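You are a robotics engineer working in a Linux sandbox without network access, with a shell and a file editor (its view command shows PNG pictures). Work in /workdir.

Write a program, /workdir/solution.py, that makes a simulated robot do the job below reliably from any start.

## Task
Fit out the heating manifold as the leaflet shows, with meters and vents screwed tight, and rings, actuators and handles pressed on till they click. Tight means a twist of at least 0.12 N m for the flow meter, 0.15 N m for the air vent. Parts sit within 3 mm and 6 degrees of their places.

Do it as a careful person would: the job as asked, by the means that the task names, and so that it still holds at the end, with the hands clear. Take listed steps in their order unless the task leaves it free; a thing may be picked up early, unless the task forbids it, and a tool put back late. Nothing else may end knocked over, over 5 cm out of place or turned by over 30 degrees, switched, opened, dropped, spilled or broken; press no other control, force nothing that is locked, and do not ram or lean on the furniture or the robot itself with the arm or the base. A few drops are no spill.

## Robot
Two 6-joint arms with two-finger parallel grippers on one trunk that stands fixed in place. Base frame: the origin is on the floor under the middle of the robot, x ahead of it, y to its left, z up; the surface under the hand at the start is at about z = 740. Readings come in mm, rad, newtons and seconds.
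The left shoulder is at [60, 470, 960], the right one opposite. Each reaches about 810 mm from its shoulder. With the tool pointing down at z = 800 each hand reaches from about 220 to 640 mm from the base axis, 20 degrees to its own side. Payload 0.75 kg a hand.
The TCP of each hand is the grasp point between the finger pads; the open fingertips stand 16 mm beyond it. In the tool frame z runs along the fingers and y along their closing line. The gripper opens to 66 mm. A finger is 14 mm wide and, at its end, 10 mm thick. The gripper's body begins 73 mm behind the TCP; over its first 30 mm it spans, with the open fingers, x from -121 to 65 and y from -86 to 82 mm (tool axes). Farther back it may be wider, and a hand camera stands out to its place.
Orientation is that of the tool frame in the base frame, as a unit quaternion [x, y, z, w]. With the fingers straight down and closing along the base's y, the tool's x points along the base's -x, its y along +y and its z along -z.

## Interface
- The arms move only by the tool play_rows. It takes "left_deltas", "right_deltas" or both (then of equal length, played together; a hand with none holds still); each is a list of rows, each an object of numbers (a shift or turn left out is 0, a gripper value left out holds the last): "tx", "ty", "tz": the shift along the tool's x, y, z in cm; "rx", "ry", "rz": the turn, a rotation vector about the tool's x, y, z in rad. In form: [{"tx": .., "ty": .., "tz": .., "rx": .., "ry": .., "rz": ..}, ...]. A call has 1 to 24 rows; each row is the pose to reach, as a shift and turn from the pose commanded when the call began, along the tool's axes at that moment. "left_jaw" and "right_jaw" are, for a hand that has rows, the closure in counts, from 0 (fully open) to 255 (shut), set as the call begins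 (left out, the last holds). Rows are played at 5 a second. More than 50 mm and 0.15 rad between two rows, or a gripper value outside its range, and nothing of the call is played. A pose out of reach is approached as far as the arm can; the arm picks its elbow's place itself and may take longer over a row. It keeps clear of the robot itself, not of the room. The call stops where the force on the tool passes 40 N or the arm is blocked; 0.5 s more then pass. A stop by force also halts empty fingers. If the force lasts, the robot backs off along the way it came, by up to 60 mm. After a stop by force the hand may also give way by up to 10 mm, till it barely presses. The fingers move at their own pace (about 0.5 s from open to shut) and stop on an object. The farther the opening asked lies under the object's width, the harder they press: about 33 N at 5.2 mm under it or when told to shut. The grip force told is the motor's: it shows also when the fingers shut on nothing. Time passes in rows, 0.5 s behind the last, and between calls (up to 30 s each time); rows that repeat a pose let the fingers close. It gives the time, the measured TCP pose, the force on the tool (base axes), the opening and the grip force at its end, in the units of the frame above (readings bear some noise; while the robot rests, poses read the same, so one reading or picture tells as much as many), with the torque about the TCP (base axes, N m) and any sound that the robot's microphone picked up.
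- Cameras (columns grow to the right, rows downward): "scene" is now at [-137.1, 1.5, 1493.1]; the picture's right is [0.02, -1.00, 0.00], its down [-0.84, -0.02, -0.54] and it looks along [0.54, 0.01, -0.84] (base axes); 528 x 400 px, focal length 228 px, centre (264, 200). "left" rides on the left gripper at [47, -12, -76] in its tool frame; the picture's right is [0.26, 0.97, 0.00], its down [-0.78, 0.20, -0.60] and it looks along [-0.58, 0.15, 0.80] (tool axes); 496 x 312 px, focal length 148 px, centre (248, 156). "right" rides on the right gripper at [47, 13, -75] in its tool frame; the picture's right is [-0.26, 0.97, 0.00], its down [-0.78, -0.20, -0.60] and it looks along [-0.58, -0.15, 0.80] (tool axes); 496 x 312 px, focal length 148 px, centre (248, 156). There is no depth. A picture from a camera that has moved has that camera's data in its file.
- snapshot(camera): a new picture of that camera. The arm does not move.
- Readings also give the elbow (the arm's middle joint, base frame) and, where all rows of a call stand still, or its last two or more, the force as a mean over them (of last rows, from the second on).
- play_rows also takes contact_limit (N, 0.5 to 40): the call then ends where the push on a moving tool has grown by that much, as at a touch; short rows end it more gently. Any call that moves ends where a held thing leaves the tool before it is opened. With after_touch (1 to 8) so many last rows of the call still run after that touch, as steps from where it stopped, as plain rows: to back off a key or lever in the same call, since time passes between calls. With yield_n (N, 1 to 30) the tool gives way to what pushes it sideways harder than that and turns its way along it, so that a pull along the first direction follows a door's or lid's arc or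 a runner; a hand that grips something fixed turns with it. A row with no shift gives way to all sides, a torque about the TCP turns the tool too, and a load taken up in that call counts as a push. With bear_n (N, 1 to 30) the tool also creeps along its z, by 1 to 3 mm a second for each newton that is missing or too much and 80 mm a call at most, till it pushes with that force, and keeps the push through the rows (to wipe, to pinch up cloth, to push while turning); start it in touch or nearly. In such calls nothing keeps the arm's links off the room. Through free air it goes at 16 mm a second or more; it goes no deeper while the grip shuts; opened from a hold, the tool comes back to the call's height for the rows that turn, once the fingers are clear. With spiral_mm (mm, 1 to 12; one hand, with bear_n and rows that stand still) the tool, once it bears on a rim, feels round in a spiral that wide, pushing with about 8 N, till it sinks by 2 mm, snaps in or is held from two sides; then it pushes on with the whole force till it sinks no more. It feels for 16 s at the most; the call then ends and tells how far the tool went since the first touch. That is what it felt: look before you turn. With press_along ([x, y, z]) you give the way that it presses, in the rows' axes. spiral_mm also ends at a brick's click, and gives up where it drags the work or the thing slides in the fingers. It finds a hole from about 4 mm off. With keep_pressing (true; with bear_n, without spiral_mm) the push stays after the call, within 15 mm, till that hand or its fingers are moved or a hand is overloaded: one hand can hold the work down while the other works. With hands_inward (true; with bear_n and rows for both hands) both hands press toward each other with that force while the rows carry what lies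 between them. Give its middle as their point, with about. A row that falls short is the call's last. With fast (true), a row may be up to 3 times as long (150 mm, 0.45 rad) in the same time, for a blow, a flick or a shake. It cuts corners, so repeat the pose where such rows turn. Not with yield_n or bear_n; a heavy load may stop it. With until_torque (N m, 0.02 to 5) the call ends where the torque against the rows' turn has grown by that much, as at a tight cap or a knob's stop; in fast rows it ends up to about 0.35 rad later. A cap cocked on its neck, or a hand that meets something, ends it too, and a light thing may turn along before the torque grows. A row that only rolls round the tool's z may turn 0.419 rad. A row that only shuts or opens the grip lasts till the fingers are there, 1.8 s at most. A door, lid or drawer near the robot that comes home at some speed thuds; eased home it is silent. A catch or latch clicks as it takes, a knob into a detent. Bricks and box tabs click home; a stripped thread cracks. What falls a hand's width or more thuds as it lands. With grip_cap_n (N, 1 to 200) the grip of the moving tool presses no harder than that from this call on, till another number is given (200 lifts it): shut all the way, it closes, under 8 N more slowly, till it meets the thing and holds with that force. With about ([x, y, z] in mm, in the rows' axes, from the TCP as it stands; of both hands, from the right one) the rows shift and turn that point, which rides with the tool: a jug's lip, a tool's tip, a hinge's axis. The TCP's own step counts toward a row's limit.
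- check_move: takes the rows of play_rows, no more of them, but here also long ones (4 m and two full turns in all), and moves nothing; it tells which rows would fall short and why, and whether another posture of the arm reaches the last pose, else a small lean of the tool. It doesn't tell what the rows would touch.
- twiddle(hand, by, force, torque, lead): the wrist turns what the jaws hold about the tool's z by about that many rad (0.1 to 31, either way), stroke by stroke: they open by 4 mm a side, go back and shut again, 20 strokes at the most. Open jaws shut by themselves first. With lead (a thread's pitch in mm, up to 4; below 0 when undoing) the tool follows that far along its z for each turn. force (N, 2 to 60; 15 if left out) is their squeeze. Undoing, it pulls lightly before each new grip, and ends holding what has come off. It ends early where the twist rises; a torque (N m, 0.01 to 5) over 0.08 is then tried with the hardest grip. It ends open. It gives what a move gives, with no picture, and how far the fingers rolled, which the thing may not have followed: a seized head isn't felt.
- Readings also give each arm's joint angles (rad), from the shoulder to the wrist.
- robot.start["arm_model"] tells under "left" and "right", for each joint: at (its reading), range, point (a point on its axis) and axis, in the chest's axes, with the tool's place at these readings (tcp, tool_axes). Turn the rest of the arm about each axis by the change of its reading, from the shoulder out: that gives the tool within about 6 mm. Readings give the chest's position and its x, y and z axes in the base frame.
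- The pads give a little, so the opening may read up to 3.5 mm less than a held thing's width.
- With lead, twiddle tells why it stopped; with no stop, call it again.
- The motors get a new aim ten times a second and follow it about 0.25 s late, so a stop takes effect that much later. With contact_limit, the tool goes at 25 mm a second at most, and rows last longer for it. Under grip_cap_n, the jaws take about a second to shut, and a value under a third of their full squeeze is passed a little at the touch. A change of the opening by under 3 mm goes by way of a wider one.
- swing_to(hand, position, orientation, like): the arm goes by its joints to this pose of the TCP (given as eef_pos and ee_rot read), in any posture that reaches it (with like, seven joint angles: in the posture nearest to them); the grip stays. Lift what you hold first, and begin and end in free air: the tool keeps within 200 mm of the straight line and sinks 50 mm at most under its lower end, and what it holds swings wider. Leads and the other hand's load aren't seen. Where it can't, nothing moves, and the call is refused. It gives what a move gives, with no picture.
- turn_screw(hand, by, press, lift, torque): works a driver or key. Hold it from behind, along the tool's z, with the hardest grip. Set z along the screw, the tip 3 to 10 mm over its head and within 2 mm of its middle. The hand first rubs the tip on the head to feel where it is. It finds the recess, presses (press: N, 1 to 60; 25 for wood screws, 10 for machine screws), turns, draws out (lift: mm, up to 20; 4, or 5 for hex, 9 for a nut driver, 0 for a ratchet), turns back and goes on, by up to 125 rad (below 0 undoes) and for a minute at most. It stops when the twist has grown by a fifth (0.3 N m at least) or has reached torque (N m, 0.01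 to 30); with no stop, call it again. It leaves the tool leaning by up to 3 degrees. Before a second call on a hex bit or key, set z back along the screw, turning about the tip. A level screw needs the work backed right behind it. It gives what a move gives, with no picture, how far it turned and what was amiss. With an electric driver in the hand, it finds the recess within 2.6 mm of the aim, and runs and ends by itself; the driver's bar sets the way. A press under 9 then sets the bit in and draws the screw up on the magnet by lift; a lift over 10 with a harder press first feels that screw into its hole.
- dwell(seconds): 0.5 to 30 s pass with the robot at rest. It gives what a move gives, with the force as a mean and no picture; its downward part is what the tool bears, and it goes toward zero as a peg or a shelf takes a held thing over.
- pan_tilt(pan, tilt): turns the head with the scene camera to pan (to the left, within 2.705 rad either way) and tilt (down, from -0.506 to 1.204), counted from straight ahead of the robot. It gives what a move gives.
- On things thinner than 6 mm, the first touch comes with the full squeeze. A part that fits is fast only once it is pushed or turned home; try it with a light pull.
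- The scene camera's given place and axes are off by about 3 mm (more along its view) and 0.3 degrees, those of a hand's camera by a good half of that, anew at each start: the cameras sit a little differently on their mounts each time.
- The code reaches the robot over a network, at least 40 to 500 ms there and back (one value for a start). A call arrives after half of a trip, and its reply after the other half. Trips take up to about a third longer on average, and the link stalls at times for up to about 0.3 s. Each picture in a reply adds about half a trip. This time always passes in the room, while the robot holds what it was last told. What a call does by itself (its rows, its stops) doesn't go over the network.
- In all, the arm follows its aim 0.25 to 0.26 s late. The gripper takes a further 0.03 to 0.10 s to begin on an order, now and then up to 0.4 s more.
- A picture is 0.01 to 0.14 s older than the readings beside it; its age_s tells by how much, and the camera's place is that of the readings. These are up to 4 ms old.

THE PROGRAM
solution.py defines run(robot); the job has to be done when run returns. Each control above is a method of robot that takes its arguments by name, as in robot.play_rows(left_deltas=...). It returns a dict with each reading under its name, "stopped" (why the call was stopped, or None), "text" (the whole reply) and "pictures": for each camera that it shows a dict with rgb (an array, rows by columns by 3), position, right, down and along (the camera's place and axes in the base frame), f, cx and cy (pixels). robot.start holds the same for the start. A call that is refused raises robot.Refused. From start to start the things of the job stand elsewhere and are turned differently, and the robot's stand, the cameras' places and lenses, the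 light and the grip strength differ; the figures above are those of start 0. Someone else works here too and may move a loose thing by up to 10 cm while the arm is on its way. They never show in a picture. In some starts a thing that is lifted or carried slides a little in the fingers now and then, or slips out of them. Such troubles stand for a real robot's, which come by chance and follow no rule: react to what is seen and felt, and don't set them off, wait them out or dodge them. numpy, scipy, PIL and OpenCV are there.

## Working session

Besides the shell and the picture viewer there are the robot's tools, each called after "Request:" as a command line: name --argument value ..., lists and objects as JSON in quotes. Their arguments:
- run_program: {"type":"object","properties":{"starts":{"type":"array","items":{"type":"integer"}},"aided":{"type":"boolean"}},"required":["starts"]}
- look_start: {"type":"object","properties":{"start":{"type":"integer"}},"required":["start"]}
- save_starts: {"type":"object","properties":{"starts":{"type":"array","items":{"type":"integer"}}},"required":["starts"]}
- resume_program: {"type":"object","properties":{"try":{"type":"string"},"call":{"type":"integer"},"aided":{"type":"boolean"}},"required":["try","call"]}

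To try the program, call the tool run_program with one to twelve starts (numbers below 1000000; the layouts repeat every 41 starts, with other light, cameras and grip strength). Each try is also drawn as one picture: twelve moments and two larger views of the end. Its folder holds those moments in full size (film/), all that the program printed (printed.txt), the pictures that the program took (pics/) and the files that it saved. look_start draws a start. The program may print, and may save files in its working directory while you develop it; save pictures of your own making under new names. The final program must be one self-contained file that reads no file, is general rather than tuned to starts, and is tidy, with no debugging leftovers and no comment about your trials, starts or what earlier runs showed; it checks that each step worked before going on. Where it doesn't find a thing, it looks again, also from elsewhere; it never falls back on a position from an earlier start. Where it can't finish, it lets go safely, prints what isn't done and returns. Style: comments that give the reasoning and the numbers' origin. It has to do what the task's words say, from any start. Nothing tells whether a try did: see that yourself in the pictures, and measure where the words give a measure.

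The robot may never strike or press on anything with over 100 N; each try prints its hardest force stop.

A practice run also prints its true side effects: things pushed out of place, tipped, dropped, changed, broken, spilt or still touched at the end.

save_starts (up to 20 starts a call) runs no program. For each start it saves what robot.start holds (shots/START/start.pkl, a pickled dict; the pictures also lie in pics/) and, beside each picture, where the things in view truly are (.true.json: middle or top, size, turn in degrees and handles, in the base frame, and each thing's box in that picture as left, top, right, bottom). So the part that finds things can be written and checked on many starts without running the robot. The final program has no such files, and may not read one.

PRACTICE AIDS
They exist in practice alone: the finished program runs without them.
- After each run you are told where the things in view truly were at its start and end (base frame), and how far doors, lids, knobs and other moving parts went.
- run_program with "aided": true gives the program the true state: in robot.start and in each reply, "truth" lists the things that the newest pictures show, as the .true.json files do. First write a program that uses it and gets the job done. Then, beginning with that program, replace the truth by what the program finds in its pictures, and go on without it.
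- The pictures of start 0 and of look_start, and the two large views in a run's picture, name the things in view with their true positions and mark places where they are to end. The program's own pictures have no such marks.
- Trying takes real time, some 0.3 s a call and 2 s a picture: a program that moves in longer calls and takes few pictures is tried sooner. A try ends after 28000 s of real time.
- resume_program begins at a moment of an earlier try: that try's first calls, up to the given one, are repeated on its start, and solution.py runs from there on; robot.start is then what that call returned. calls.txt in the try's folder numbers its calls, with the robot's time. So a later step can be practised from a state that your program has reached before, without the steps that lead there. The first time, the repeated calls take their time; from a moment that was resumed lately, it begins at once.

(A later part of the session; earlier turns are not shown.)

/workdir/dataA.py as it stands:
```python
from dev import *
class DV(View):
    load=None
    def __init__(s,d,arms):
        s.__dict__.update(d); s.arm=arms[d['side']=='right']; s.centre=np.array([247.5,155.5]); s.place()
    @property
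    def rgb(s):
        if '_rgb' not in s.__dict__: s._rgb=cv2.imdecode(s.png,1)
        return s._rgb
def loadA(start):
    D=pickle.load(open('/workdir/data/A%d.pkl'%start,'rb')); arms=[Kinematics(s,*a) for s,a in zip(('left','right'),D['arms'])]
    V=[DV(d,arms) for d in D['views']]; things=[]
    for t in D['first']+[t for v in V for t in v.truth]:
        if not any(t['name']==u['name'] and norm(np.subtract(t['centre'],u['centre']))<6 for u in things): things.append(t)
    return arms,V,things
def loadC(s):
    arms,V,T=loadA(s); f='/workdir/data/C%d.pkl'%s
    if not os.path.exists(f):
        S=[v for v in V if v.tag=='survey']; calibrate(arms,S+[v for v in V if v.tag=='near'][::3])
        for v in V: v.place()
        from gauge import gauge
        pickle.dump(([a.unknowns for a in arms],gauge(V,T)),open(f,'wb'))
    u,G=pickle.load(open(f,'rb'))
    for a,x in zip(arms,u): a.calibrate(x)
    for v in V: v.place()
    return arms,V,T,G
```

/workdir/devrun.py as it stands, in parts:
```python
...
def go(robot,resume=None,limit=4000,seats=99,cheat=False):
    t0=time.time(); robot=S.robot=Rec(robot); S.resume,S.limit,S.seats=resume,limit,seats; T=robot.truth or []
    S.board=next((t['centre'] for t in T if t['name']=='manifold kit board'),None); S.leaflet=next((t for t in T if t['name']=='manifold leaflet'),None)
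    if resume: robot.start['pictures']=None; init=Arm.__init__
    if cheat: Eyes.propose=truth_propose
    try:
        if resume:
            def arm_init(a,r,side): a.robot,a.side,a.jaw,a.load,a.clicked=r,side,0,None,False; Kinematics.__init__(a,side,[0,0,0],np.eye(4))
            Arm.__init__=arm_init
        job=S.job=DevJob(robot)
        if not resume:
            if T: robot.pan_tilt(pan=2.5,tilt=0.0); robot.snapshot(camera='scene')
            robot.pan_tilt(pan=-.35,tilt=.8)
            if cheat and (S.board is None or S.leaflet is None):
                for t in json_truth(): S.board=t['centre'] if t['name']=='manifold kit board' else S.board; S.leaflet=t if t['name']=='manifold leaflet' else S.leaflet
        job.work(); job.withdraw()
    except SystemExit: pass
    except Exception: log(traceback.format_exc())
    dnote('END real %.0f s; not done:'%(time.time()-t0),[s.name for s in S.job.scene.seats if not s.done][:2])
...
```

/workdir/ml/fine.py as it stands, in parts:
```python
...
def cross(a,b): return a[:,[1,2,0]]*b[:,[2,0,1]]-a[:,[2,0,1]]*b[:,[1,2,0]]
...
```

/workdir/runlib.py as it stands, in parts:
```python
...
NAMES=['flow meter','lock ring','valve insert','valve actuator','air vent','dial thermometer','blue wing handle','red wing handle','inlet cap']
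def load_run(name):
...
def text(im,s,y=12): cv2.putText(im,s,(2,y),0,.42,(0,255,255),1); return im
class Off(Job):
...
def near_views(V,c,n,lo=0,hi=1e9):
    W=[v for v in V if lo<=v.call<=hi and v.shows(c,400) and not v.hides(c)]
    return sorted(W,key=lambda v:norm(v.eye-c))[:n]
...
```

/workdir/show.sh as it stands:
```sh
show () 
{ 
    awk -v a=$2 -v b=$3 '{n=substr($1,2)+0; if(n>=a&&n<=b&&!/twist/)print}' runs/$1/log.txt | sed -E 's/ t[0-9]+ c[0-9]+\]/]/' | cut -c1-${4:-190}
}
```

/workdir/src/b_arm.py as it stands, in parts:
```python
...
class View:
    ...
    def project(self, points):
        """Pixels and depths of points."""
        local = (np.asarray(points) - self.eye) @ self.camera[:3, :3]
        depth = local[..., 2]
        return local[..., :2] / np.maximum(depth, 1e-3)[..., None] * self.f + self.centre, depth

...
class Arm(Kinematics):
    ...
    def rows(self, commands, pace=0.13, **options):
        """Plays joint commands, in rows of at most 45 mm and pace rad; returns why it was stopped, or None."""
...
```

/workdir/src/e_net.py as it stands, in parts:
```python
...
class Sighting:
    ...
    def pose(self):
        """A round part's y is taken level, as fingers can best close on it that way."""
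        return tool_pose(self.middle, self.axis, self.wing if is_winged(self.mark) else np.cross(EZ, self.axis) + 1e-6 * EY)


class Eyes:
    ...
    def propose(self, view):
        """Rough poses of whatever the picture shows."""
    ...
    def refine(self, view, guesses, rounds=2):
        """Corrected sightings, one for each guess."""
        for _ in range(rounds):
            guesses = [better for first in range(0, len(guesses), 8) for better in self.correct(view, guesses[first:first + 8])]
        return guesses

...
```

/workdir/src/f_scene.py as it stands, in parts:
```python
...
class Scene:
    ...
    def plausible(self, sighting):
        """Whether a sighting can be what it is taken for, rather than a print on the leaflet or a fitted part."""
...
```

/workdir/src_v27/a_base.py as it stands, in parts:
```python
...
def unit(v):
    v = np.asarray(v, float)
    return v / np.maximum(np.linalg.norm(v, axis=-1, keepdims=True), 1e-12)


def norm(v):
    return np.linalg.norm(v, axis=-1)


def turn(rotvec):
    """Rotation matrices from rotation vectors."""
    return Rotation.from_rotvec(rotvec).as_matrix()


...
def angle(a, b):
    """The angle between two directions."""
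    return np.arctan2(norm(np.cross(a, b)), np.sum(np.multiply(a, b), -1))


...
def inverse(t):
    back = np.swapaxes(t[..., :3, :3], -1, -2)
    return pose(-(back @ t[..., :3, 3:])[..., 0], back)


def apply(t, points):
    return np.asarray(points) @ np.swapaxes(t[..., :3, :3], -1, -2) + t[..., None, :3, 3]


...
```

```bash
cd /workdir; . ./show.sh; show 031_start134 74 420 150| grep -v -E '  (over|stage|aim|rele|insp)'; show 031_start134 770 1050 150| grep -v -E '  (over|stage|aim)'
```

```text
[74 p32] calibration: 3335 pairs agree, to 0.38 mm
[74 p32] board [452.29 145.45  -0.  ] manifold [ 452.3  -291.39    4.71] edge 254.5 parts [7, 3, 4, 3, 2, 2, 1, 1, 2] weak [(np.int64(3), [578.0, 346.
[74 p32] looking for a actuator
[81 p34] flow meter on the red bar at 50: the left arm goes for the flow meter at [455. 196. 790.]
[101 p37] flow meter on the red bar at 50: the right arm goes for the flow meter at [360.  10. 790.]
[123 p41]    spiral left 3.4 F [1. 0. 4.] w 14.3 slid [-0.1  0.8] 3.1 true-est [-0.8 -1.8  1.6] tilt 0 1
[171 p43] DONE flow meter on the red bar at 50 [-0.5 -0.6  0. ] 0
[171 p43] flow meter on the red bar at 0: the right arm goes for the flow meter at [ 432. -147.  823.]
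[174 p44] the flow meter isn't where it was
[176 p45] flow meter on the red bar at 0: the left arm goes for the flow meter at [341. 225. 765.]
[179 p46] there is no room for the hand
[182 p47] flow meter on the red bar at 0: the left arm goes for the flow meter at [331. 229. 753.]
[184 p48] the flow meter isn't where it was
[186 p49] flow meter on the red bar at 0: the left arm goes for the flow meter at [340. 226. 765.]
[215 p52] flow meter on the red bar at 0: the right arm goes for the flow meter at [360.  10. 790.]
[316 p58] DONE flow meter on the red bar at 0 [ 0.2 -0.6  0. ] 0
[316 p58] flow meter on the red bar at -50: the left arm goes for the flow meter at [635. 223. 751.]
[336 p60] looking for a flow meter
[346 p63] flow meter on the red bar at -50: the left arm goes for the flow meter at [640. 233. 752.]
[362 p65] looking for a flow meter
[370 p68] no flow meter could be got at
[372 p69] flow meter on the red bar at -50: the left arm goes for the flow meter at [641. 245. 751.]
[387 p71] looking for a flow meter
[399 p74] flow meter on the red bar at -50: the left arm goes for the thermometer at [650. 285. 757.]
[775 p123]    release w 21.7 slid [-0.9  0.2] 0.2 true-est [-0.6 -1.6 -0. ] tilt 0 0
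[779 p124]    inspect seen 1.00 out 0.4 sd 1.8 off 1.5 tilt 8 [-0.6 -0.5  0. ] 0
[779 p124] DONE valve insert on the blue bar at 50 [-0.6 -0.5  0. ] 0
[779 p124] valve insert on the blue bar at 0: the right arm goes for the valve insert at [448. -52. 755.]
[801 p126] the valve insert slipped out
[804 p127] looking for a valve insert
[884 p155] valve insert on the blue bar at 0: the left arm goes for the valve insert at [545. 196. 769.]
[910 p158]    release w 21.8 slid [-0.9  0. ] 1.4 true-est [-0.7 -0.3  0.7] tilt 1 0
[912 p158] valve insert on the blue bar at 0: the right arm goes for the valve insert at [360.  10. 770.]
[938 p162]    release w 21.6 slid [-0.5  0.1] 0.5 true-est [-0.9 -1.   0.7] tilt 0 0
[942 p163]    inspect seen 1.00 out 0.1 sd 1.8 off 1.7 tilt 5 [-0.6 -0.7  0. ] 0
[942 p163] DONE valve insert on the blue bar at 0 [-0.6 -0.7  0. ] 0
[942 p163] valve insert on the blue bar at -50: the right arm goes for the valve insert at [429. -84. 755.]
[944 p164] the valve insert isn't where it was
[1009 p191] no valve insert could be got at
```

```bash
cd /workdir; cat > t65.py <<'E'
"""how a true thing fares in the pictures: run kind x y lo hi"""
from runlib import *
cv2.setNumThreads(1); E=Eyes(); rows=[]
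for spec in sys.argv[1:]:
    name,k,x,y,lo,hi=spec.split(','); k,x,y,lo,hi=map(int,(k,x,y,lo,hi)); name=glob.glob('runs/'+name.replace('_','_start'))[0][5:]
    arms,V=load_run(name); V=[v for v in V if v.truth]; b=next(t for v in V for t in v.truth if t['name']=='manifold kit board'); v0=next(v for v in V if v.tag=='near'); B=v0.boardstate
    G=pose([B[0],B[1],740],turn(B[2]*EZ))@inverse(pose([b['centre'][0]-.5,b['centre'][1],740])); sc=Off(name,hi).scene
    t=min((t for v in V if lo<=v.call<=hi for t in v.truth if t['name']==NAMES[k]),key=lambda t:np.hypot(t['centre'][0]-x,t['centre'][1]-y)); c=apply(G,[t['centre']])[0]; print(name,t['centre'],t['tilt'],'->',c); ims=[]
    for v in sorted(near_views(V,c,7,lo,hi),key=lambda v:v.call):
        P=[p for p in E.propose(v) if p.mark<PORT and norm(np.cross(p.middle-c,unit(c-v.eye)))<14]; S=E.refine(v,P,3)
        print('  ',v.call,'d %d a %d'%(norm(v.eye-c),angle(c-v.eye,-EZ)/DEG),*['k%d ev %.1f seen %.2f %s t%d%s;'%(s.mark,s.evidence,s.seen,(s.middle-c).round().astype(int),angle(s.axis,EZ)/DEG,'' if sc.plausible(s) else ' IMPL') for s in S],'| had',[(int(m),round(float(bl),1)) for m,p,bl in v.things if norm(p[:3,3]-c)<20])
        q=v.project(c)[0].round().astype(int); im=cv2.copyMakeBorder(v.rgb,50,50,50,50,0)[q[1]:q[1]+100,q[0]:q[0]+100]; ims.append(text(cv2.resize(im,(200,200),interpolation=cv2.INTER_CUBIC),name[-3:]+' %d'%v.call))
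    rows.append(np.hstack(ims+[np.zeros((200,200,3),'u1')]*(7-len(ims))))
cv2.imwrite('o.png',np.vstack(rows)[...,::-1])
E
python t65.py 031_134,2,431,-88,802,1010 031_139,3,362,-21,834,1130 031_229,0,513,-97,0,340 031_134,0,341,226,170,190
```

```text
031_start134 [431.0, -88.0, 750.0] 180 -> [431.55 -87.53 750.  ]
   834 d 209 a 19 | had []
   869 d 214 a 22 | had [(2, 1.0)]
   944 d 198 a 3 k0 ev 1.3 seen 1.00 [-1  0  3] t5; k5 ev -0.6 seen 0.98 [  15   -3 -150] t35 IMPL; | had [(2, 0.5)]
   946 d 198 a 3 k0 ev 1.1 seen 1.00 [-1  0  6] t7; k5 ev -0.4 seen 0.96 [  15   -3 -147] t30 IMPL; | had [(0, 0.4)]
   948 d 213 a 21 | had [(0, 0.8)]
   950 d 203 a 9 | had []
   971 d 210 a 18 | had [(2, 1.0)]
031_start139 [365.0, -22.0, 780.0] 180 -> [366.16 -19.97 780.  ]
   849 d 163 a 10 k3 ev 2.6 seen 1.00 [ -3  12 -37] t135; k5 ev -0.9 seen 0.97 [0 2 9] t11; | had [(3, 2.5)]
   861 d 171 a 17 k3 ev 0.4 seen 0.94 [ 12  12 -32] t18; | had [(3, 4.0)]
   863 d 135 a 21 k3 ev 2.7 seen 0.99 [ 19   7 -28] t52; | had [(3, 4.0)]
   866 d 164 a 18 k3 ev 2.1 seen 0.97 [ 16   6 -38] t26; k5 ev -1.5 seen 0.97 [-3 -3 20] t14; | had [(3, 1.4)]
   870 d 135 a 20 k3 ev 1.6 seen 0.97 [  8  17 -29] t13; k5 ev -1.0 seen 0.96 [ 3  7 16] t54; | had [(3, 2.4)]
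   873 d 163 a 16 k3 ev 2.5 seen 0.92 [  8  16 -39] t7; k5 ev -0.2 seen 1.00 [-3 -4 17] t6; | had []
   897 d 171 a 17 k3 ev 0.9 seen 0.99 [ 16   7 -36] t72; k5 ev -0.5 seen 0.97 [ 4 -1 14] t39; | had [(3, 2.0)]
031_start229 [513.0, -97.0, 750.0] 95 -> [515.32 -94.54 750.  ]
   101 d 231 a 29 k0 ev 6.8 seen 1.00 [ 2  0 -1] t81; | had []
   103 d 235 a 19 | had [(0, 1.0)]
   129 d 238 a 32 | had []
   172 d 229 a 44 k0 ev 2.2 seen 1.00 [ 4 -3 -3] t72; | had []
   268 d 228 a 44 k0 ev 2.6 seen 1.00 [ 5 -3 -5] t74; | had [(0, 2.5)]
   336 d 219 a 11 k0 ev 0.3 seen 1.00 [ 2 -1 -3] t63; | had [(0, 3.4)]
   339 d 230 a 11 k0 ev 3.3 seen 1.00 [-1 -2 10] t60; k5 ev 0.6 seen 0.99 [ 13  -6 -84] t38 IMPL; | had [(0, 3.5)]
031_start134 [341.0, 226.0, 764.0] 96 -> [341.87 226.56 764.  ]
   179 d 164 a 44 k0 ev 8.0 seen 1.00 [ 2 -1 -2] t96; | had [(0, 4.0)]
   182 d 169 a 42 k0 ev 8.6 seen 1.00 [-2 -1  1] t94; | had [(0, 4.0), (0, 1.1)]
   184 d 178 a 22 k0 ev 8.7 seen 1.00 [-3 -1  2] t85; | had [(0, 4.0), (0, 1.1)]
   186 d 178 a 22 k0 ev 9.8 seen 1.00 [-3 -1  3] t88; | had [(0, 4.0)]
   188 d 161 a 39 k0 ev 8.3 seen 1.00 [ 0 -1 -1] t91; | had [(0, 4.0)]
   190 d 122 a 58 k5 ev 1.0 seen 0.98 [-22   3   4] t123; | had [(0, 4.0)]
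```

View /workdir/o.png

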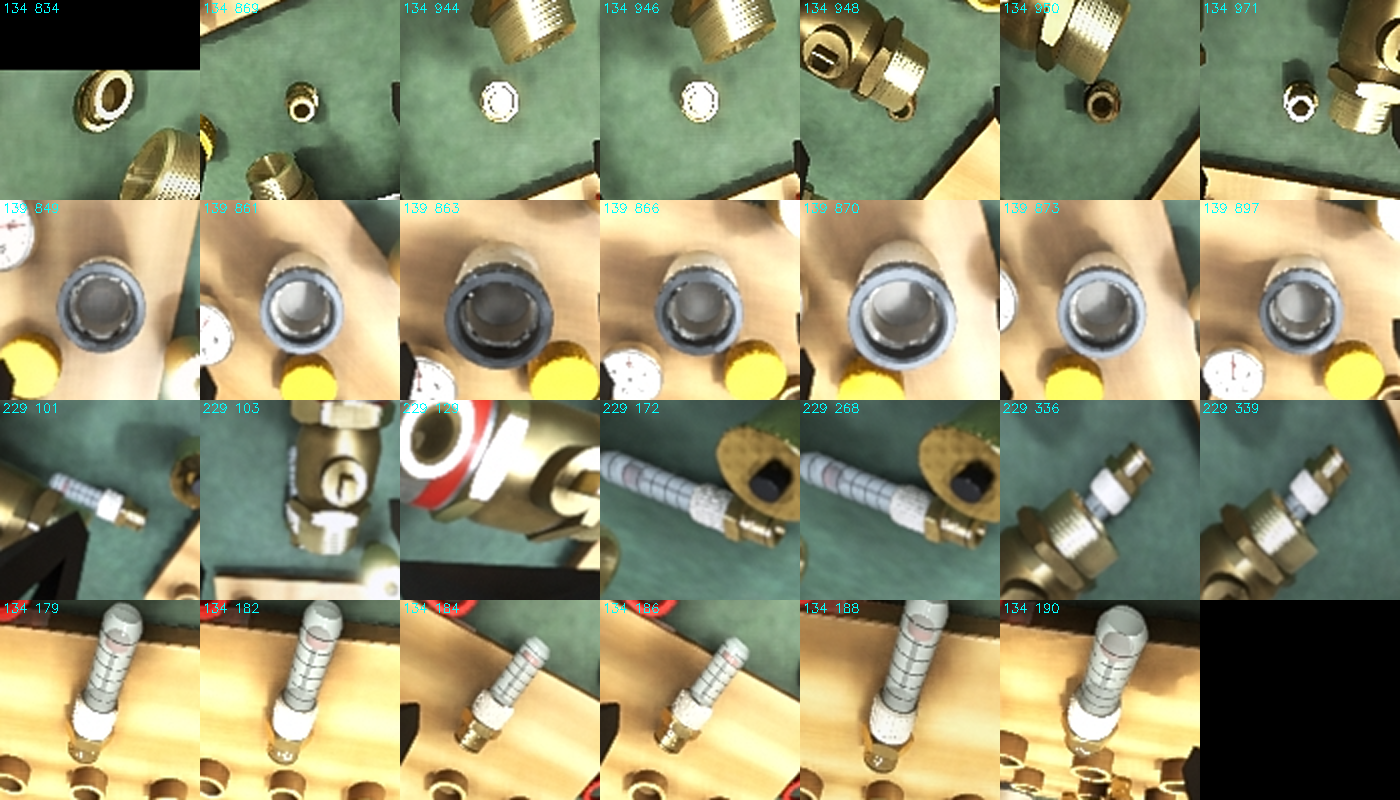

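```bash
cd /workdir; . ./show.sh; show 031_start139 780 850 150| grep -v -E '  (over|stage)'; show 031_start137 795 905 150| grep -v -E '  (over|stage)'; cat ml/build.py | head -120
```

```text
[786 p121]    push 14 left -0.5 F [-4. -0. 15.] w 38.8 slid [0.3 0.2] 0.2 true-est [-2.  -1.4  0.5] tilt 0 0
[786 p121]    release w 38.8 slid [0.3 0.2] 0.2 true-est [-2.  -1.4  0.5] tilt 0 0
[789 p121] DONE actuator on the blue bar at 0 [-1.7 -0.8  0. ] 0
[789 p121] actuator on the blue bar at -50: the left arm goes for the actuator at [284. 198. 760.]
[812 p124]    release w 39.7 slid [2.4 2.5] 2.5 true-est [ 0.9 -1.2  5.1] tilt 177 0
[814 p124] actuator on the blue bar at -50: the right arm goes for the actuator at [364. -18. 780.]
[834 p127]    aim  marks 6 [ 452.75 -392.64  269.27] w 39.3 slid [ 4.5 -0.9] 9.8 true-est [-2.8 -1.9 -0.6] tilt 179 170
[834 p127] there is no room for the hand
[845 p128]    release w 39.3 slid [ 5.6 -1.7] 7.5 true-est [-1.4 -0.6 -1.6] tilt 172 180
[849 p129] actuator on the blue bar at -50: the left arm goes for the actuator at [365. -19. 780.]
[807 p118] there is no room for the hand
[812 p119]    release w 38.4 slid [0.6 1.3] 5.2 true-est [-8.2  0.5 -3.5] tilt 78 89
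[816 p120] actuator on the blue bar at -50: the left arm goes for the actuator at [378. 377. 765.]
[840 p123]    release w 37.9 slid [-2.6 11.5] 5.3 true-est [-6.8  0.1  4.7] tilt 169 0
[842 p123] actuator on the blue bar at -50: the right arm goes for the actuator at [376.  26. 780.]
[858 p126]    aim  marks 4 [ 449.98 -298.31  267.91] w 38.4 slid [ 9.1 -2. ] 6.7 true-est [-0.2  2.1 -1.3] tilt 179 173
[858 p126] there is no room for the hand
[869 p127]    release w 38.3 slid [10.1 -3.2] 8.3 true-est [-1.3  2.6 -1.4] tilt 173 180
[873 p128] actuator on the blue bar at -50: the left arm goes for the actuator at [405. -59. 766.]
[878 p129] there is no room for the hand
[880 p130] actuator on the blue bar at -50: the right arm goes for the actuator at [399. -60. 770.]
[896 p133]    aim  marks 3 [ 450.2  -298.17  267.81] w 38.6 slid [ 0.1 -0.3] 2.9 true-est [ 1.   1.1 -0.6] tilt 179 177
[896 p133] there is no room for the hand
[900 p134]    release w 38.6 slid [1.  0.2] 3.1 true-est [-2.6  1.9  0.3] tilt 177 180
[904 p135] looking for a actuator
"""training sets from the labels of real.py: python build.py names..."""
from gen import *
import real
from e_net import Eyes
E=real.E
def ml(k,P): return P@pose(np.zeros(3),turn(np.pi/2*EZ)) if k in(6,7) else P
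SITES=seats()
def hard(v,rows):
    out=[]
    for s in E.propose(v):
        if s.mark in(9,10,11,12,13,14): continue
        same=rows[(rows[:,0]==s.mark)]; z=unit(s.middle-v.eye); d=same[:,1:4]-v.eye
        if not(len(same) and (norm(d-(d@z)[:,None]*z)<(22 if s.mark<9 else 60)).any()): out.append([s.mark,*s.middle,*s.axis,*s.wing,s.evidence])
    return np.array(out,F32).reshape(-1,11)
def make(name):
    V=real.get(name)[0]; A=pickle.load(open('/workdir/data/L%s.pkl'%name,'rb')); rng=np.random.default_rng(int(time.time())); G=A['G']; B=A['B']@pose([0,0,-740]); out=[]; seen=[]; full=name.isdigit(); nh=0
    for v,l in zip(V,A['views']):
        v.camera,v.tool=l['camera'],l['tool']; v.eye=v.camera[:3,3]; F=l['M']; solids=[]; used=set(); weak=[]
        # a run that went round in circles shows the same again and again
        key=(v.camera,len(l['parts']),l['hand'] is not None)
        if sum(a[1:]==key[1:] and apart(a[0],key[0])[0]<12 and apart(a[0],key[0])[1]<.12 for a in seen)>=(2 if l['hand'] else 1): continue
        seen.append(key)
        for k,P,f in l['parts']+([l['hand']] if l['hand'] else []):
            P=ml(k,P); held=l['hand'] is not None and P is not None and norm(P[:3,3]-l['hand'][1][:3,3])<1e-6; m=apply(inverse(F),P[None,:3,3])[0]
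            sat=[site for kk,site,c in SITES if kk==k and norm((m-c)[:2])<(12 if k==8 else 7) and -4<m[2]-c[2]<9 and not held]; used|=set(sat)
            odd=f==2 and not sat and (abs(P[2,2])<.99 or P[2,2]<0)
            a=lab(k,P[:3,3],P,f==2,w=.251 if f==0 else 3. if held else 2. if odd else 1.); solids.append((k,P,a))
        for t in A['other']:
            if 'pack' in t['name']: solids.append((None,None,lab(K['pack'],apply(G,[t['centre']])[0])))
            else:
                a=t['yaw']*DEG; e,b=heading(np.array(a)),heading(np.array(a+np.pi/2))
                for sg in(-1,1): solids.append((None,None,lab(K['corner'],apply(G,[np.array(t['centre'])*[1,1,0]+e*210*sg-b*96.5+740*EZ])[0],arrow=G[:3,:3]@e*-sg,w=.3)))
        for key,x,y in SLEEVES:
            L=size(key)[0]; solids.append((key,B@pose([x,y,754+L/2]),lab(K['sleeve'],apply(B,[[x,y,754+L]])[0])))
        for key,P,a in man_things(F): solids.append((key,P,a and lab(a[0],a[1],site=a[2])))
        D,L=scene_depth(v,B,solids); rows=finish(v,D,L,used); H=hard(v,rows); nh+=len(H)
        def rec(rgb,rows,real_):
            rows[rows[:,11]==F32(.251),10]=np.minimum(rows[rows[:,11]==F32(.251),10],.2); r=record(v,rgb,rows,B); r.update(bar=F[:3,0],hard=H if real_ else H[:0],real=real_,leaf=any('leaflet' in t['name'] for t in A['other'])); out.append(r)
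        rec(v.rgb,rows,True)
        near=v.tag=='near'
        for r in range((3 if near else 2) if full else 1): rec(*compose(v,D,L,B,F,solids,rng,hand=full,used=used),False)
        if full and near and v.opening<56 and abs(v.opening-45)>2:
            for r in range(5): rec(*compose(v,D,L,B,F,solids,rng,count=2*(r%2),mount=r%2),False)
        del v._rgb,v.soft
    store(('S' if full else 'R')+name,out); return len(V),len(out),nh
if __name__=='__main__':
    for s in sys.argv[1:]: t=time.time(); print(s,make(s),round(time.time()-t),flush=True)
```

```bash
cd /workdir; cat ml/gen.py; wc -l ml/*.py; ls ml; du -sh ml data runs; df -h . | tail -1
```

```text
"""makes training pictures: real views with drawn parts added, and 3D labels"""
from render import *
import glob
SLEEVES=[('sl',x,y) for x in(36,-32) for y in(134,76.5,19)]+[('sm',104,-76),('sm',104,-139.5),('ss',36,-55),('ss',36,-129)]
def man_things(F,skip=()):
    """F: manifold frame (u,v,h). returns solids [(key,T,label)]"""
    out=[]
    for j,(vv,h) in enumerate(((-48,60),(48,80))):
        for key,u,name in [('vp' if j==0 else 'mp',u,'port') for u in(-50,0,50)]+[('ap',100,'port'),('we',-100,'well'),('st',-153,'stem')]:
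            L=size(key)[0]; out.append((key,F@pose([u,vv,h+L/2]),None if (j,u) in skip else (K[name],apply(F,[[u,vv,h+L]])[0],(j,u))))
        out.append(('bar',F@frame([-32,vv,h],EX),None))
        if (j,-194) not in skip: out.append((None,None,(K['inlet'],apply(F,[[-194,vv,h]])[0],(j,-194))))
        out.append((None,None,(K['plug'],apply(F,[[127,vv,h]])[0],None)))
    return out
def seats(j_u=None):
    S=[(0,(1,u),[u,48,136]) for u in(-50,0,50)]+[(1,(1,u),[u,48,128]) for u in(-50,0,50)]+[(2,(0,u),[u,-48,96]) for u in(-50,0,50)]+[(3,(0,u),[u,-48,112]) for u in(-50,0,50)]
    for k,u,h in((4,100,114),(5,-100,98),(6,-153,101),(8,-187,60)): S+=[(k+(j if k==6 else 0),(j,-194 if k==8 else u),[u,96*j-48,h+20*j]) for j in(0,1)]
    return S
def masks():
    f='/workdir/ml/masks.pkl'
    if os.path.exists(f): return pickle.load(open(f,'rb'))
    A={}
    for s in range(100,118):
        for v in loadC(s)[1]:
            if v.tag=='near':
                o=min((8,13.5,19,22,29.5,37.5,45,55,66),key=lambda o:abs(o-v.opening)); a=A.setdefault((v.side,o),[0,0]); a[0]=a[0]+(v.rgb.max(2)<75).astype('f'); a[1]+=1
    M={k:cv2.morphologyEx((a[0]/a[1]>.6).astype('u1'),cv2.MORPH_OPEN,np.ones((3,3)))>0 for k,a in A.items()}; pickle.dump(M,open(f,'wb')); return M
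MASKS=masks()
def finger_depth(v):
    m=MASKS[min((k for k in MASKS if k[0]==v.side),key=lambda k:abs(k[1]-v.opening))]; D=np.full((312,496),np.inf,F32); C=inverse(v.tool)@v.camera
    r=(grid_rays(v,(slice(0,312),slice(0,496)),1)[0].reshape(312,496,3)[m])@v.tool[:3,:3].astype(F32); d=np.full(len(r),95,F32); o=C[:3,3].astype(F32)
    for t in np.arange(110,10,-2.5):
        x,y,z=(o+F32(t)*r).T; d[(z<17)&(np.abs(x)<8+.36*(16-z))&(np.abs(y)>v.opening/2)&(np.abs(y)<v.opening/2+32)]=t
    D[m]=d; return D
def box_depth(v,T,half,rays):
    o=((v.eye-T[:3,3])@T[:3,:3]).astype(F32); d=rays@T[:3,:3].astype(F32); h=np.array(half,F32)
    with np.errstate(all='ignore'): a,b=(-h-o)/d,(h-o)/d
    t0=np.minimum(a,b).max(1); return np.where((np.maximum(a,b).min(1)>t0)&(t0>0),t0,np.inf).reshape(312,496)
def lab(k,c,T=None,known=True,site=None,w=1.,arrow=None):
    a=np.full(3,np.nan); l=np.full(3,np.nan)
    if T is not None and known:
        if k==1: l=T[:3,2]
        else: a=T[:3,2]
        if k in(6,7): l=T[:3,0]
    if arrow is not None: a=arrow
    return dict(k=k,c=np.array(c,float),a=a,l=l,site=site,w=w,own=None)
def part_pose(t,G,fix=None):
    k=K[t['name']]; c=apply(G,[t['centre']])[0]
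    if t['tilt']<=1 or t['tilt']>=179:
        for z in(740,754):
            if abs(c[2]-LEN[k]/2-z)<.9: c[2]=z+LEN[k]/2
        return pose(c,G[:3,:3]@turn([0,0,t['yaw']*DEG])@turn([np.pi*(t['tilt']>90),0,0])),True
    if fix is not None: return pose(c,fix),True
    return pose(c,G[:3,:3]@turn([0,0,t['yaw']*DEG])@turn([t['tilt']*DEG,0,0])),False
def static_scene(T,G,fixes={}):
    get=lambda n:[t for t in T if t['name']==n]; B=G@pose(np.array(get('manifold kit board')[0]['centre'])*[1,1,0]+[-.5,0,0])
    F=B@pose([0,-437,740],turn([0,0,-np.pi/2])); solids=[]; extra=[]
    for t in T:
        if t['name'] in K:
            P,known=part_pose(t,G,fixes.get(tuple(t['centre']))); solids.append((K[t['name']],P,lab(K[t['name']],P[:3,3],P,known)))
        elif 'pack' in t['name']: solids.append((None,None,lab(K['pack'],apply(G,[t['centre']])[0])))
        elif t['name']=='manifold leaflet':
            a=t['yaw']*DEG; e,b=heading(np.array(a)),heading(np.array(a+np.pi/2))
            for sg in(-1,1): solids.append((None,None,lab(K['corner'],apply(G,[np.array(t['centre'])*[1,1,0]+e*210*sg-b*96.5+740*EZ])[0],arrow=G[:3,:3]@e*-sg,w=.3)))
    for key,x,y in SLEEVES:
        L=size(key)[0]; solids.append((key,B@pose([x,y,754+L/2]),lab(K['sleeve'],apply(B,[[x,y,754+L]])[0])))
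    for key,P,l in man_things(F): solids.append((key,P,l and lab(l[0],l[1],site=l[2])))
    return B,F,solids
def own_of_point(v,c,r):
    px,d=v.project(c); rr=r*v.f/max(d,1)
    if d<5 or not(-rr<px[0]<495+rr and -rr<px[1]<311+rr): return None
    lo=np.maximum(px-rr,0).astype(int); hi=np.minimum(px+rr+1,[496,312]).astype(int); w=(slice(lo[1],hi[1]),slice(lo[0],hi[0]))
    return w,np.full((hi[1]-lo[1],hi[0]-lo[0]),norm(c-v.eye)-(12 if r<20 else 35),F32)
def scene_depth(v,B,solids):
    rays=grid_rays(v,(slice(0,312),slice(0,496)),1)[0]; D=np.minimum(finger_depth(v),box_depth(v,B@pose([0,0,747]),(132.5,170,7),rays)); L=[]
    for key,P,l in solids:
        o=depth_of(v,key,P) if key is not None and norm(P[:3,3]-v.eye)<650 else None
        if o: D[o[0]]=np.minimum(D[o[0]],o[1])
        if l:
            l=dict(l); l['own']=o if l['k']<9 else own_of_point(v,l['c'],{K['pack']:22,K['plug']:17,K['inlet']:16}.get(l['k'],9))
            if l['own'] and l['k'] in(K['plug'],K['inlet']): l['own']=(l['own'][0],l['own'][1]-15)
            if l['own']: L.append(l)
    return D,L
def finish(v,D,L,occupied=()):
    rows=[]
    for l in L:
        if l['site'] in occupied and l['k']>8: continue
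        w,o=l['own']; m=np.isfinite(o)
        if m.sum()<4: continue
        vis=(D[w][m]>o[m]-2.5).mean(); px,d=v.project(l['c']); edge=min(px[0],495-px[0],px[1],311-px[1])*d/v.f if d>1 else -99
        vis*=np.clip(.55+edge/25,0,1); rows.append([l['k'],*l['c'],*l['a'],*l['l'],vis,l['w']])
    return np.array(rows,F32).reshape(-1,12)
REST={0:(95,),1:(90,),2:(81,81,147),3:(90,90,180),4:(85,89),5:(56,56,90,180),6:(90,90,180),7:(90,90,180),8:(90,180,180)}
def random_pose(k,rng):
    u=rng.random(); t=0 if u<.2 else rng.choice(REST[k])+rng.normal(0,3) if u<.65 else rng.uniform(0,55) if u<.82 else np.arccos(rng.uniform(-1,1))/DEG
    sp=rng.uniform(0,7) if k not in(6,7) or u>.75 else rng.normal(0,.05)
    return turn([0,0,rng.uniform(0,7)])@turn([t*DEG,0,0])@turn([0,0,sp])
def low_point(k,R):
    if k in(6,7): p=np.array([[x,y,z] for x,yy,zs in((7.5,6.5,(-10.5,6.5)),(-7.5,6.5,(-10.5,6.5)),(26,4,(-3.5,10.5)),(-26,4,(-3.5,10.5))) for y in(yy,-yy) for z in zs]); return (p@R[2]).min()
    p=np.array(PROF[k]); return ((p[:,1]-LEN[k]/2)*R[2,2]-p[:,0]*np.sqrt(max(1-R[2,2]**2,0))).min()
def axis_pts(k,P): return P[:3,3]+np.linspace(-1,1,5)[:,None]*(P[:3,0]*21 if k in(6,7) else P[:3,2]*max(LEN[k]/2-9,0))
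RAD={0:10,1:14,2:11,3:19,4:14,5:17,6:8,7:8,8:18,'sl':13,'sm':12,'ss':8}
GRIPS={0:((13.8,(40,74)),(19,(20,38))),1:((29,(4,10)),),2:((22,(12,25)),(22,(14,22))),3:((38,(12,50)),),4:((30,(25,60)),),5:((37.5,(24,33)),(8.5,(4,16))),6:((13,(6,16)),(52,(10,15))),7:((13,(6,16)),(52,(10,15))),8:((37.5,(5,16)),)}
def shadow(v,img,D,k,P,floor,light,rng):
    s=np.zeros((156,248),F32)
    for d,pw in zip(light.dirs[:2],(1,.6)):
        m=np.zeros((156,248),'u1')
        for c in axis_pts(k,P):
            q=c-d*(c[2]-floor)/d[2]; px,z=v.project(q+RAD[k]*heading(np.linspace(0,6.3,10)))
            if (z>10).all(): cv2.fillConvexPoly(m,np.clip(px/2,-999,999).astype('i'),1)
        s+=m*F32(pw)
    return s
def compose(v,D,L,B,F,solids,rng,hand=True,mount=True,count=7,used=()):
    img,white=prep(v); D=D.copy(); L=list(L); light=Light(rng,white); g=v.rgb[...,1].astype(F32); new=[]; occ=set(used)
    sharpness=np.abs(cv2.Laplacian(g,-1)).mean()/max(np.abs(cv2.Laplacian(cv2.GaussianBlur(g,(0,0),1.5),-1)).mean(),1e-3); blur=float(np.clip(1.35-.16*sharpness,.3,1.1))*rng.uniform(.8,1.2); sharp=rng.uniform(0,.9)*(blur<.7)
    taken=[(axis_pts(key,P) if key in LEN else P[None,:3,3],RAD[key]) for key,P,l in solids if key in RAD]; Fi,Bi=inverse(F),inverse(B)
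    for _ in range(count*5):
        if len(new)>=count: break
        r=v.rays(rng.uniform([20,10],[476,300]))
        if r[2]>-.45: continue
        c=v.eye+r*(755-v.eye[2])/r[2]; m=apply(Fi,c[None])[0]; b=apply(Bi,c[None])[0]
        if norm(c-v.eye)>380 or not(-190<b[0]<200 and -590<b[1]<290) or (abs(abs(m[0])-85)<45 and abs(m[1])<125) or (b[0]>150 and b[1]<0): continue
        k=rng.choice(9,p=np.array([1.2,1,1.4,.9,1.2,1.4,.9,.9,1.3])/10.2); R=random_pose(k,rng); floor=754 if abs(b[0])<138 and abs(b[1])<175 else 740; c[2]=floor-low_point(k,R); P=pose(c,R); a=axis_pts(k,P)
        if m[0]>-235 and abs(m[1])<105 and 2*c[2]-2*floor>38: continue
        if any(norm(a[:,None]-p[None]).min()<RAD[k]+r for p,r in taken): continue
        taken.append((a,RAD[k])); new.append((k,P,floor))
    if new:
        s=sum(shadow(v,img,D,k,P,f,light,rng) for k,P,f in new); s=cv2.resize(cv2.GaussianBlur(np.minimum(s,1.4),(0,0),rng.uniform(.6,2.2)),(496,312)); img*=(1-rng.uniform(.1,.38)*s)[...,None]
    if mount and rng.random()<.75:
        stage=rng.integers(1,26); S=seats()
        for i,(k,site,c) in enumerate(S):
            if i<stage and rng.random()<.93 and not(k==2 and stage>i+3) and site not in used:
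                if k==1 and site not in occ: continue
                R=turn([0,-np.pi/2,0]) if k==8 else turn([0,0,rng.uniform(0,7)*(k not in(6,7))]); up=rng.uniform(0,7)*(rng.random()<.25); R=turn(rng.normal(0,.01+.01*up,3))@R
                if i>stage-4 and rng.random()<.3: up=rng.uniform(5,14); R0=R; R=turn(rng.normal(0,.2,3))@R; c=c+(R[:,2]-R0[:,2])*(LEN[k]/2-up)
                new.append((k,F@pose(c+up*R[:,2],R),740)); occ.add(site)
    if hand:
        opts=[(k,w,s) for k in GRIPS for w,s in GRIPS[k] if abs(w-v.opening)<3.1]
        if opts and rng.random()<.93:
            k,w,s=opts[rng.integers(len(opts))]; phi=rng.normal(0,.1) if rng.random()<.4 else rng.uniform(-1.4,1.4) if rng.random()<.65 else rng.uniform(-3.14,3.14)
            if k==5 and w<10: phi=np.pi+rng.uniform(-1.4,1.4)
            R=turn([rng.normal(0,.02),0,0])@turn([0,phi+np.pi,0])@turn([0,0,rng.uniform(0,7) if k not in(6,7) else np.pi/2*(w>40)]); P=v.tool@pose(np.array([rng.normal(0,3.2),0,rng.uniform(-3,17)])-R[:,2]*(rng.uniform(*s)-LEN[k]/2),R); new.append((k,P,740))
    new.sort(key=lambda n:-norm(n[1][:3,3]-v.eye)+30*(n[0]==1)*0); before=img.copy()
    for k,P,floor in new:
        o=draw(v,img,D,k,P,light,rng,blur,floor,sharp)
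        if o: l=lab(k,P[:3,3],P); l['own']=o; l['w']=1.001; L.append(l)
    img+=(np.abs(img-before).max(2,keepdims=True)>.01)*rng.standard_normal(img.shape,F32)*F32(rng.uniform(.002,.015))
    return np.clip(img*255+.5,0,255).astype('u1'),finish(v,D,L,occ)
def record(v,rgb,rows,B):
    return dict(jpg=cv2.imencode('.jpg',rgb,[cv2.IMWRITE_JPEG_QUALITY,96,cv2.IMWRITE_JPEG_SAMPLING_FACTOR,cv2.IMWRITE_JPEG_SAMPLING_FACTOR_444])[1],camera=v.camera,f=v.f,rows=rows,board=B[:3,3])
def store(name,out):
    os.makedirs('/workdir/ml/set',exist_ok=True); pos=0
    with open('/workdir/ml/set/%s.bin'%name,'wb') as f:
        for r in out: j=r.pop('jpg').tobytes(); f.write(j); r['at']=(name,pos,len(j)); pos+=len(j)
    pickle.dump(out,open('/workdir/ml/set/%s.pkl'%name,'wb'))
   47 ml/build.py
   21 ml/cmp.py
   55 ml/common.py
   88 ml/det.py
   16 ml/diag.py
   73 ml/fine.py
  155 ml/gen.py
   11 ml/hn.py
   37 ml/net.py
    8 ml/prof.py
  126 ml/real.py
  154 ml/render.py
   14 ml/show.py
   95 ml/train_old.py
  900 total
D.pkl
F.pkl
build.py
chain.sh
cmp.py
common.py
d1.log
d1.pkl
det.py
diag.py
f1.log
f1.pkl
f2.log
f2.pkl
f2tmp.pkl
fine.py
g1.log
g2.log
gen.py
hn.py
masks.pkl
net.py
prof.py
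real.py
render.py
set
show.py
t1.log
train_old.py
w1.pkl
1.7G	ml
709M	data
4.9G	runs
/dev/vda        252G  8.8G   73G  11% /
```

```bash
cd /workdir; python t65.py 031_139,3,287,196,0,812 031_137,3,635,183,0,812 031_138,5,482,-70,1320,1460 031_229,5,306,-18,0,1173
```

```text
031_start139 [287.0, 196.0, 760.0] 90 -> [287.81 197.9  760.  ]
   15 d 338 a 17 k3 ev 0.5 seen 0.99 [-3  0  3] t77; k5 ev -1.3 seen 1.00 [  9 -14  55] t36; | had []
   19 d 315 a 35 k3 ev 2.9 seen 0.98 [ 9  0 20] t68; | had []
   21 d 335 a 21 k3 ev 1.5 seen 1.00 [-2 -1  5] t76; | had []
   25 d 264 a 13 k3 ev 1.8 seen 1.00 [-2  0  3] t70; | had []
   746 d 275 a 62 | had [(3, 3.3)]
   792 d 214 a 18 k3 ev 0.9 seen 0.99 [-4  0  2] t75; | had [(3, 3.3)]
   794 d 142 a 10 k3 ev 0.3 seen 1.00 [-2  0  0] t73; | had [(3, 3.7)]
031_start137 [635.0, 183.0, 760.0] 90 -> [638.03 179.07 760.  ]
   174 d 282 a 68 | had [(3, 3.7)]
   269 d 235 a 39 k5 ev -0.9 seen 0.69 [-46  -6  53] t28; k3 ev 5.0 seen 0.90 [-9 -1 13] t62; k5 ev -1.4 seen 0.99 [-50 -14  60] t56 IMPL; | had [(3, 3.7)]
   271 d 199 a 41 k3 ev 5.3 seen 0.95 [-6 -1  9] t68; k5 ev -0.9 seen 0.99 [-41 -16  44] t50; | had [(3, 4.0)]
   561 d 309 a 58 k3 ev 2.8 seen 1.00 [ 4  2 -3] t49; | had [(3, 4.0)]
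   563 d 282 a 66 | had [(3, 4.0)]
   792 d 182 a 45 k3 ev 4.2 seen 0.87 [-7 -2  9] t68; k5 ev -0.8 seen 0.99 [-39 -16  36] t49; | had [(3, 4.0)]
   794 d 133 a 42 k3 ev 2.4 seen 0.40 [-4 -1  7] t67; k5 ev -1.1 seen 0.99 [-17   1  19] t55; | had [(3, 4.0)]
031_start138 [482.0, -70.0, 757.0] 180 -> [476.67 -75.67 757.  ]
   1350 d 184 a 14 k5 ev 4.2 seen 1.00 [ 5  2 -7] t32; | had [(5, 3.0)]
   1357 d 178 a 22 k5 ev 4.3 seen 0.99 [ 3 -5 -9] t45; | had [(5, 2.0)]
   1364 d 121 a 48 k5 ev 2.3 seen 1.00 [ 4 -7 -5] t111; | had [(5, 3.0)]
   1367 d 160 a 34 k5 ev 1.2 seen 0.87 [-1  0 -4] t63; k0 ev -0.0 seen 0.92 [-16  24  36] t36; | had [(5, 3.8)]
   1443 d 120 a 43 k5 ev 2.3 seen 1.00 [ 5 -8 -7] t93; | had [(5, 4.0)]
   1446 d 161 a 30 k3 ev -1.3 seen 0.88 [ 15 -17 -51] t37 IMPL; k5 ev 3.4 seen 0.99 [ 5 -6 -8] t67; | had [(5, 4.0)]
   1450 d 120 a 48 k5 ev 1.3 seen 1.00 [ 5 -8 -6] t105; | had [(5, 4.0)]
031_start229 [306.0, -18.0, 753.0] 55 -> [308.15 -15.97 753.  ]
   638 d 119 a 5 k5 ev 7.6 seen 1.00 [ 0 -1 -4] t53; | had [(5, 4.0)]
   682 d 183 a 5 k5 ev 4.2 seen 1.00 [ 0 -3 -8] t54; | had [(5, 4.0)]
   692 d 152 a 39 k5 ev 5.3 seen 1.00 [ 0  0 -2] t53; | had [(5, 4.0)]
   750 d 151 a 38 k5 ev 5.4 seen 1.00 [ 0  0 -3] t52; | had [(5, 4.0)]
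   805 d 146 a 18 k5 ev 7.6 seen 1.00 [ 1 -1 -3] t55; | had [(5, 4.0)]
   941 d 164 a 18 k5 ev 8.1 seen 1.00 [ 2 -2 -5] t54; | had [(5, 4.0)]
   1120 d 138 a 29 k5 ev 6.4 seen 1.00 [ 2 -1 -4] t52; | had [(5, 4.0)]
```

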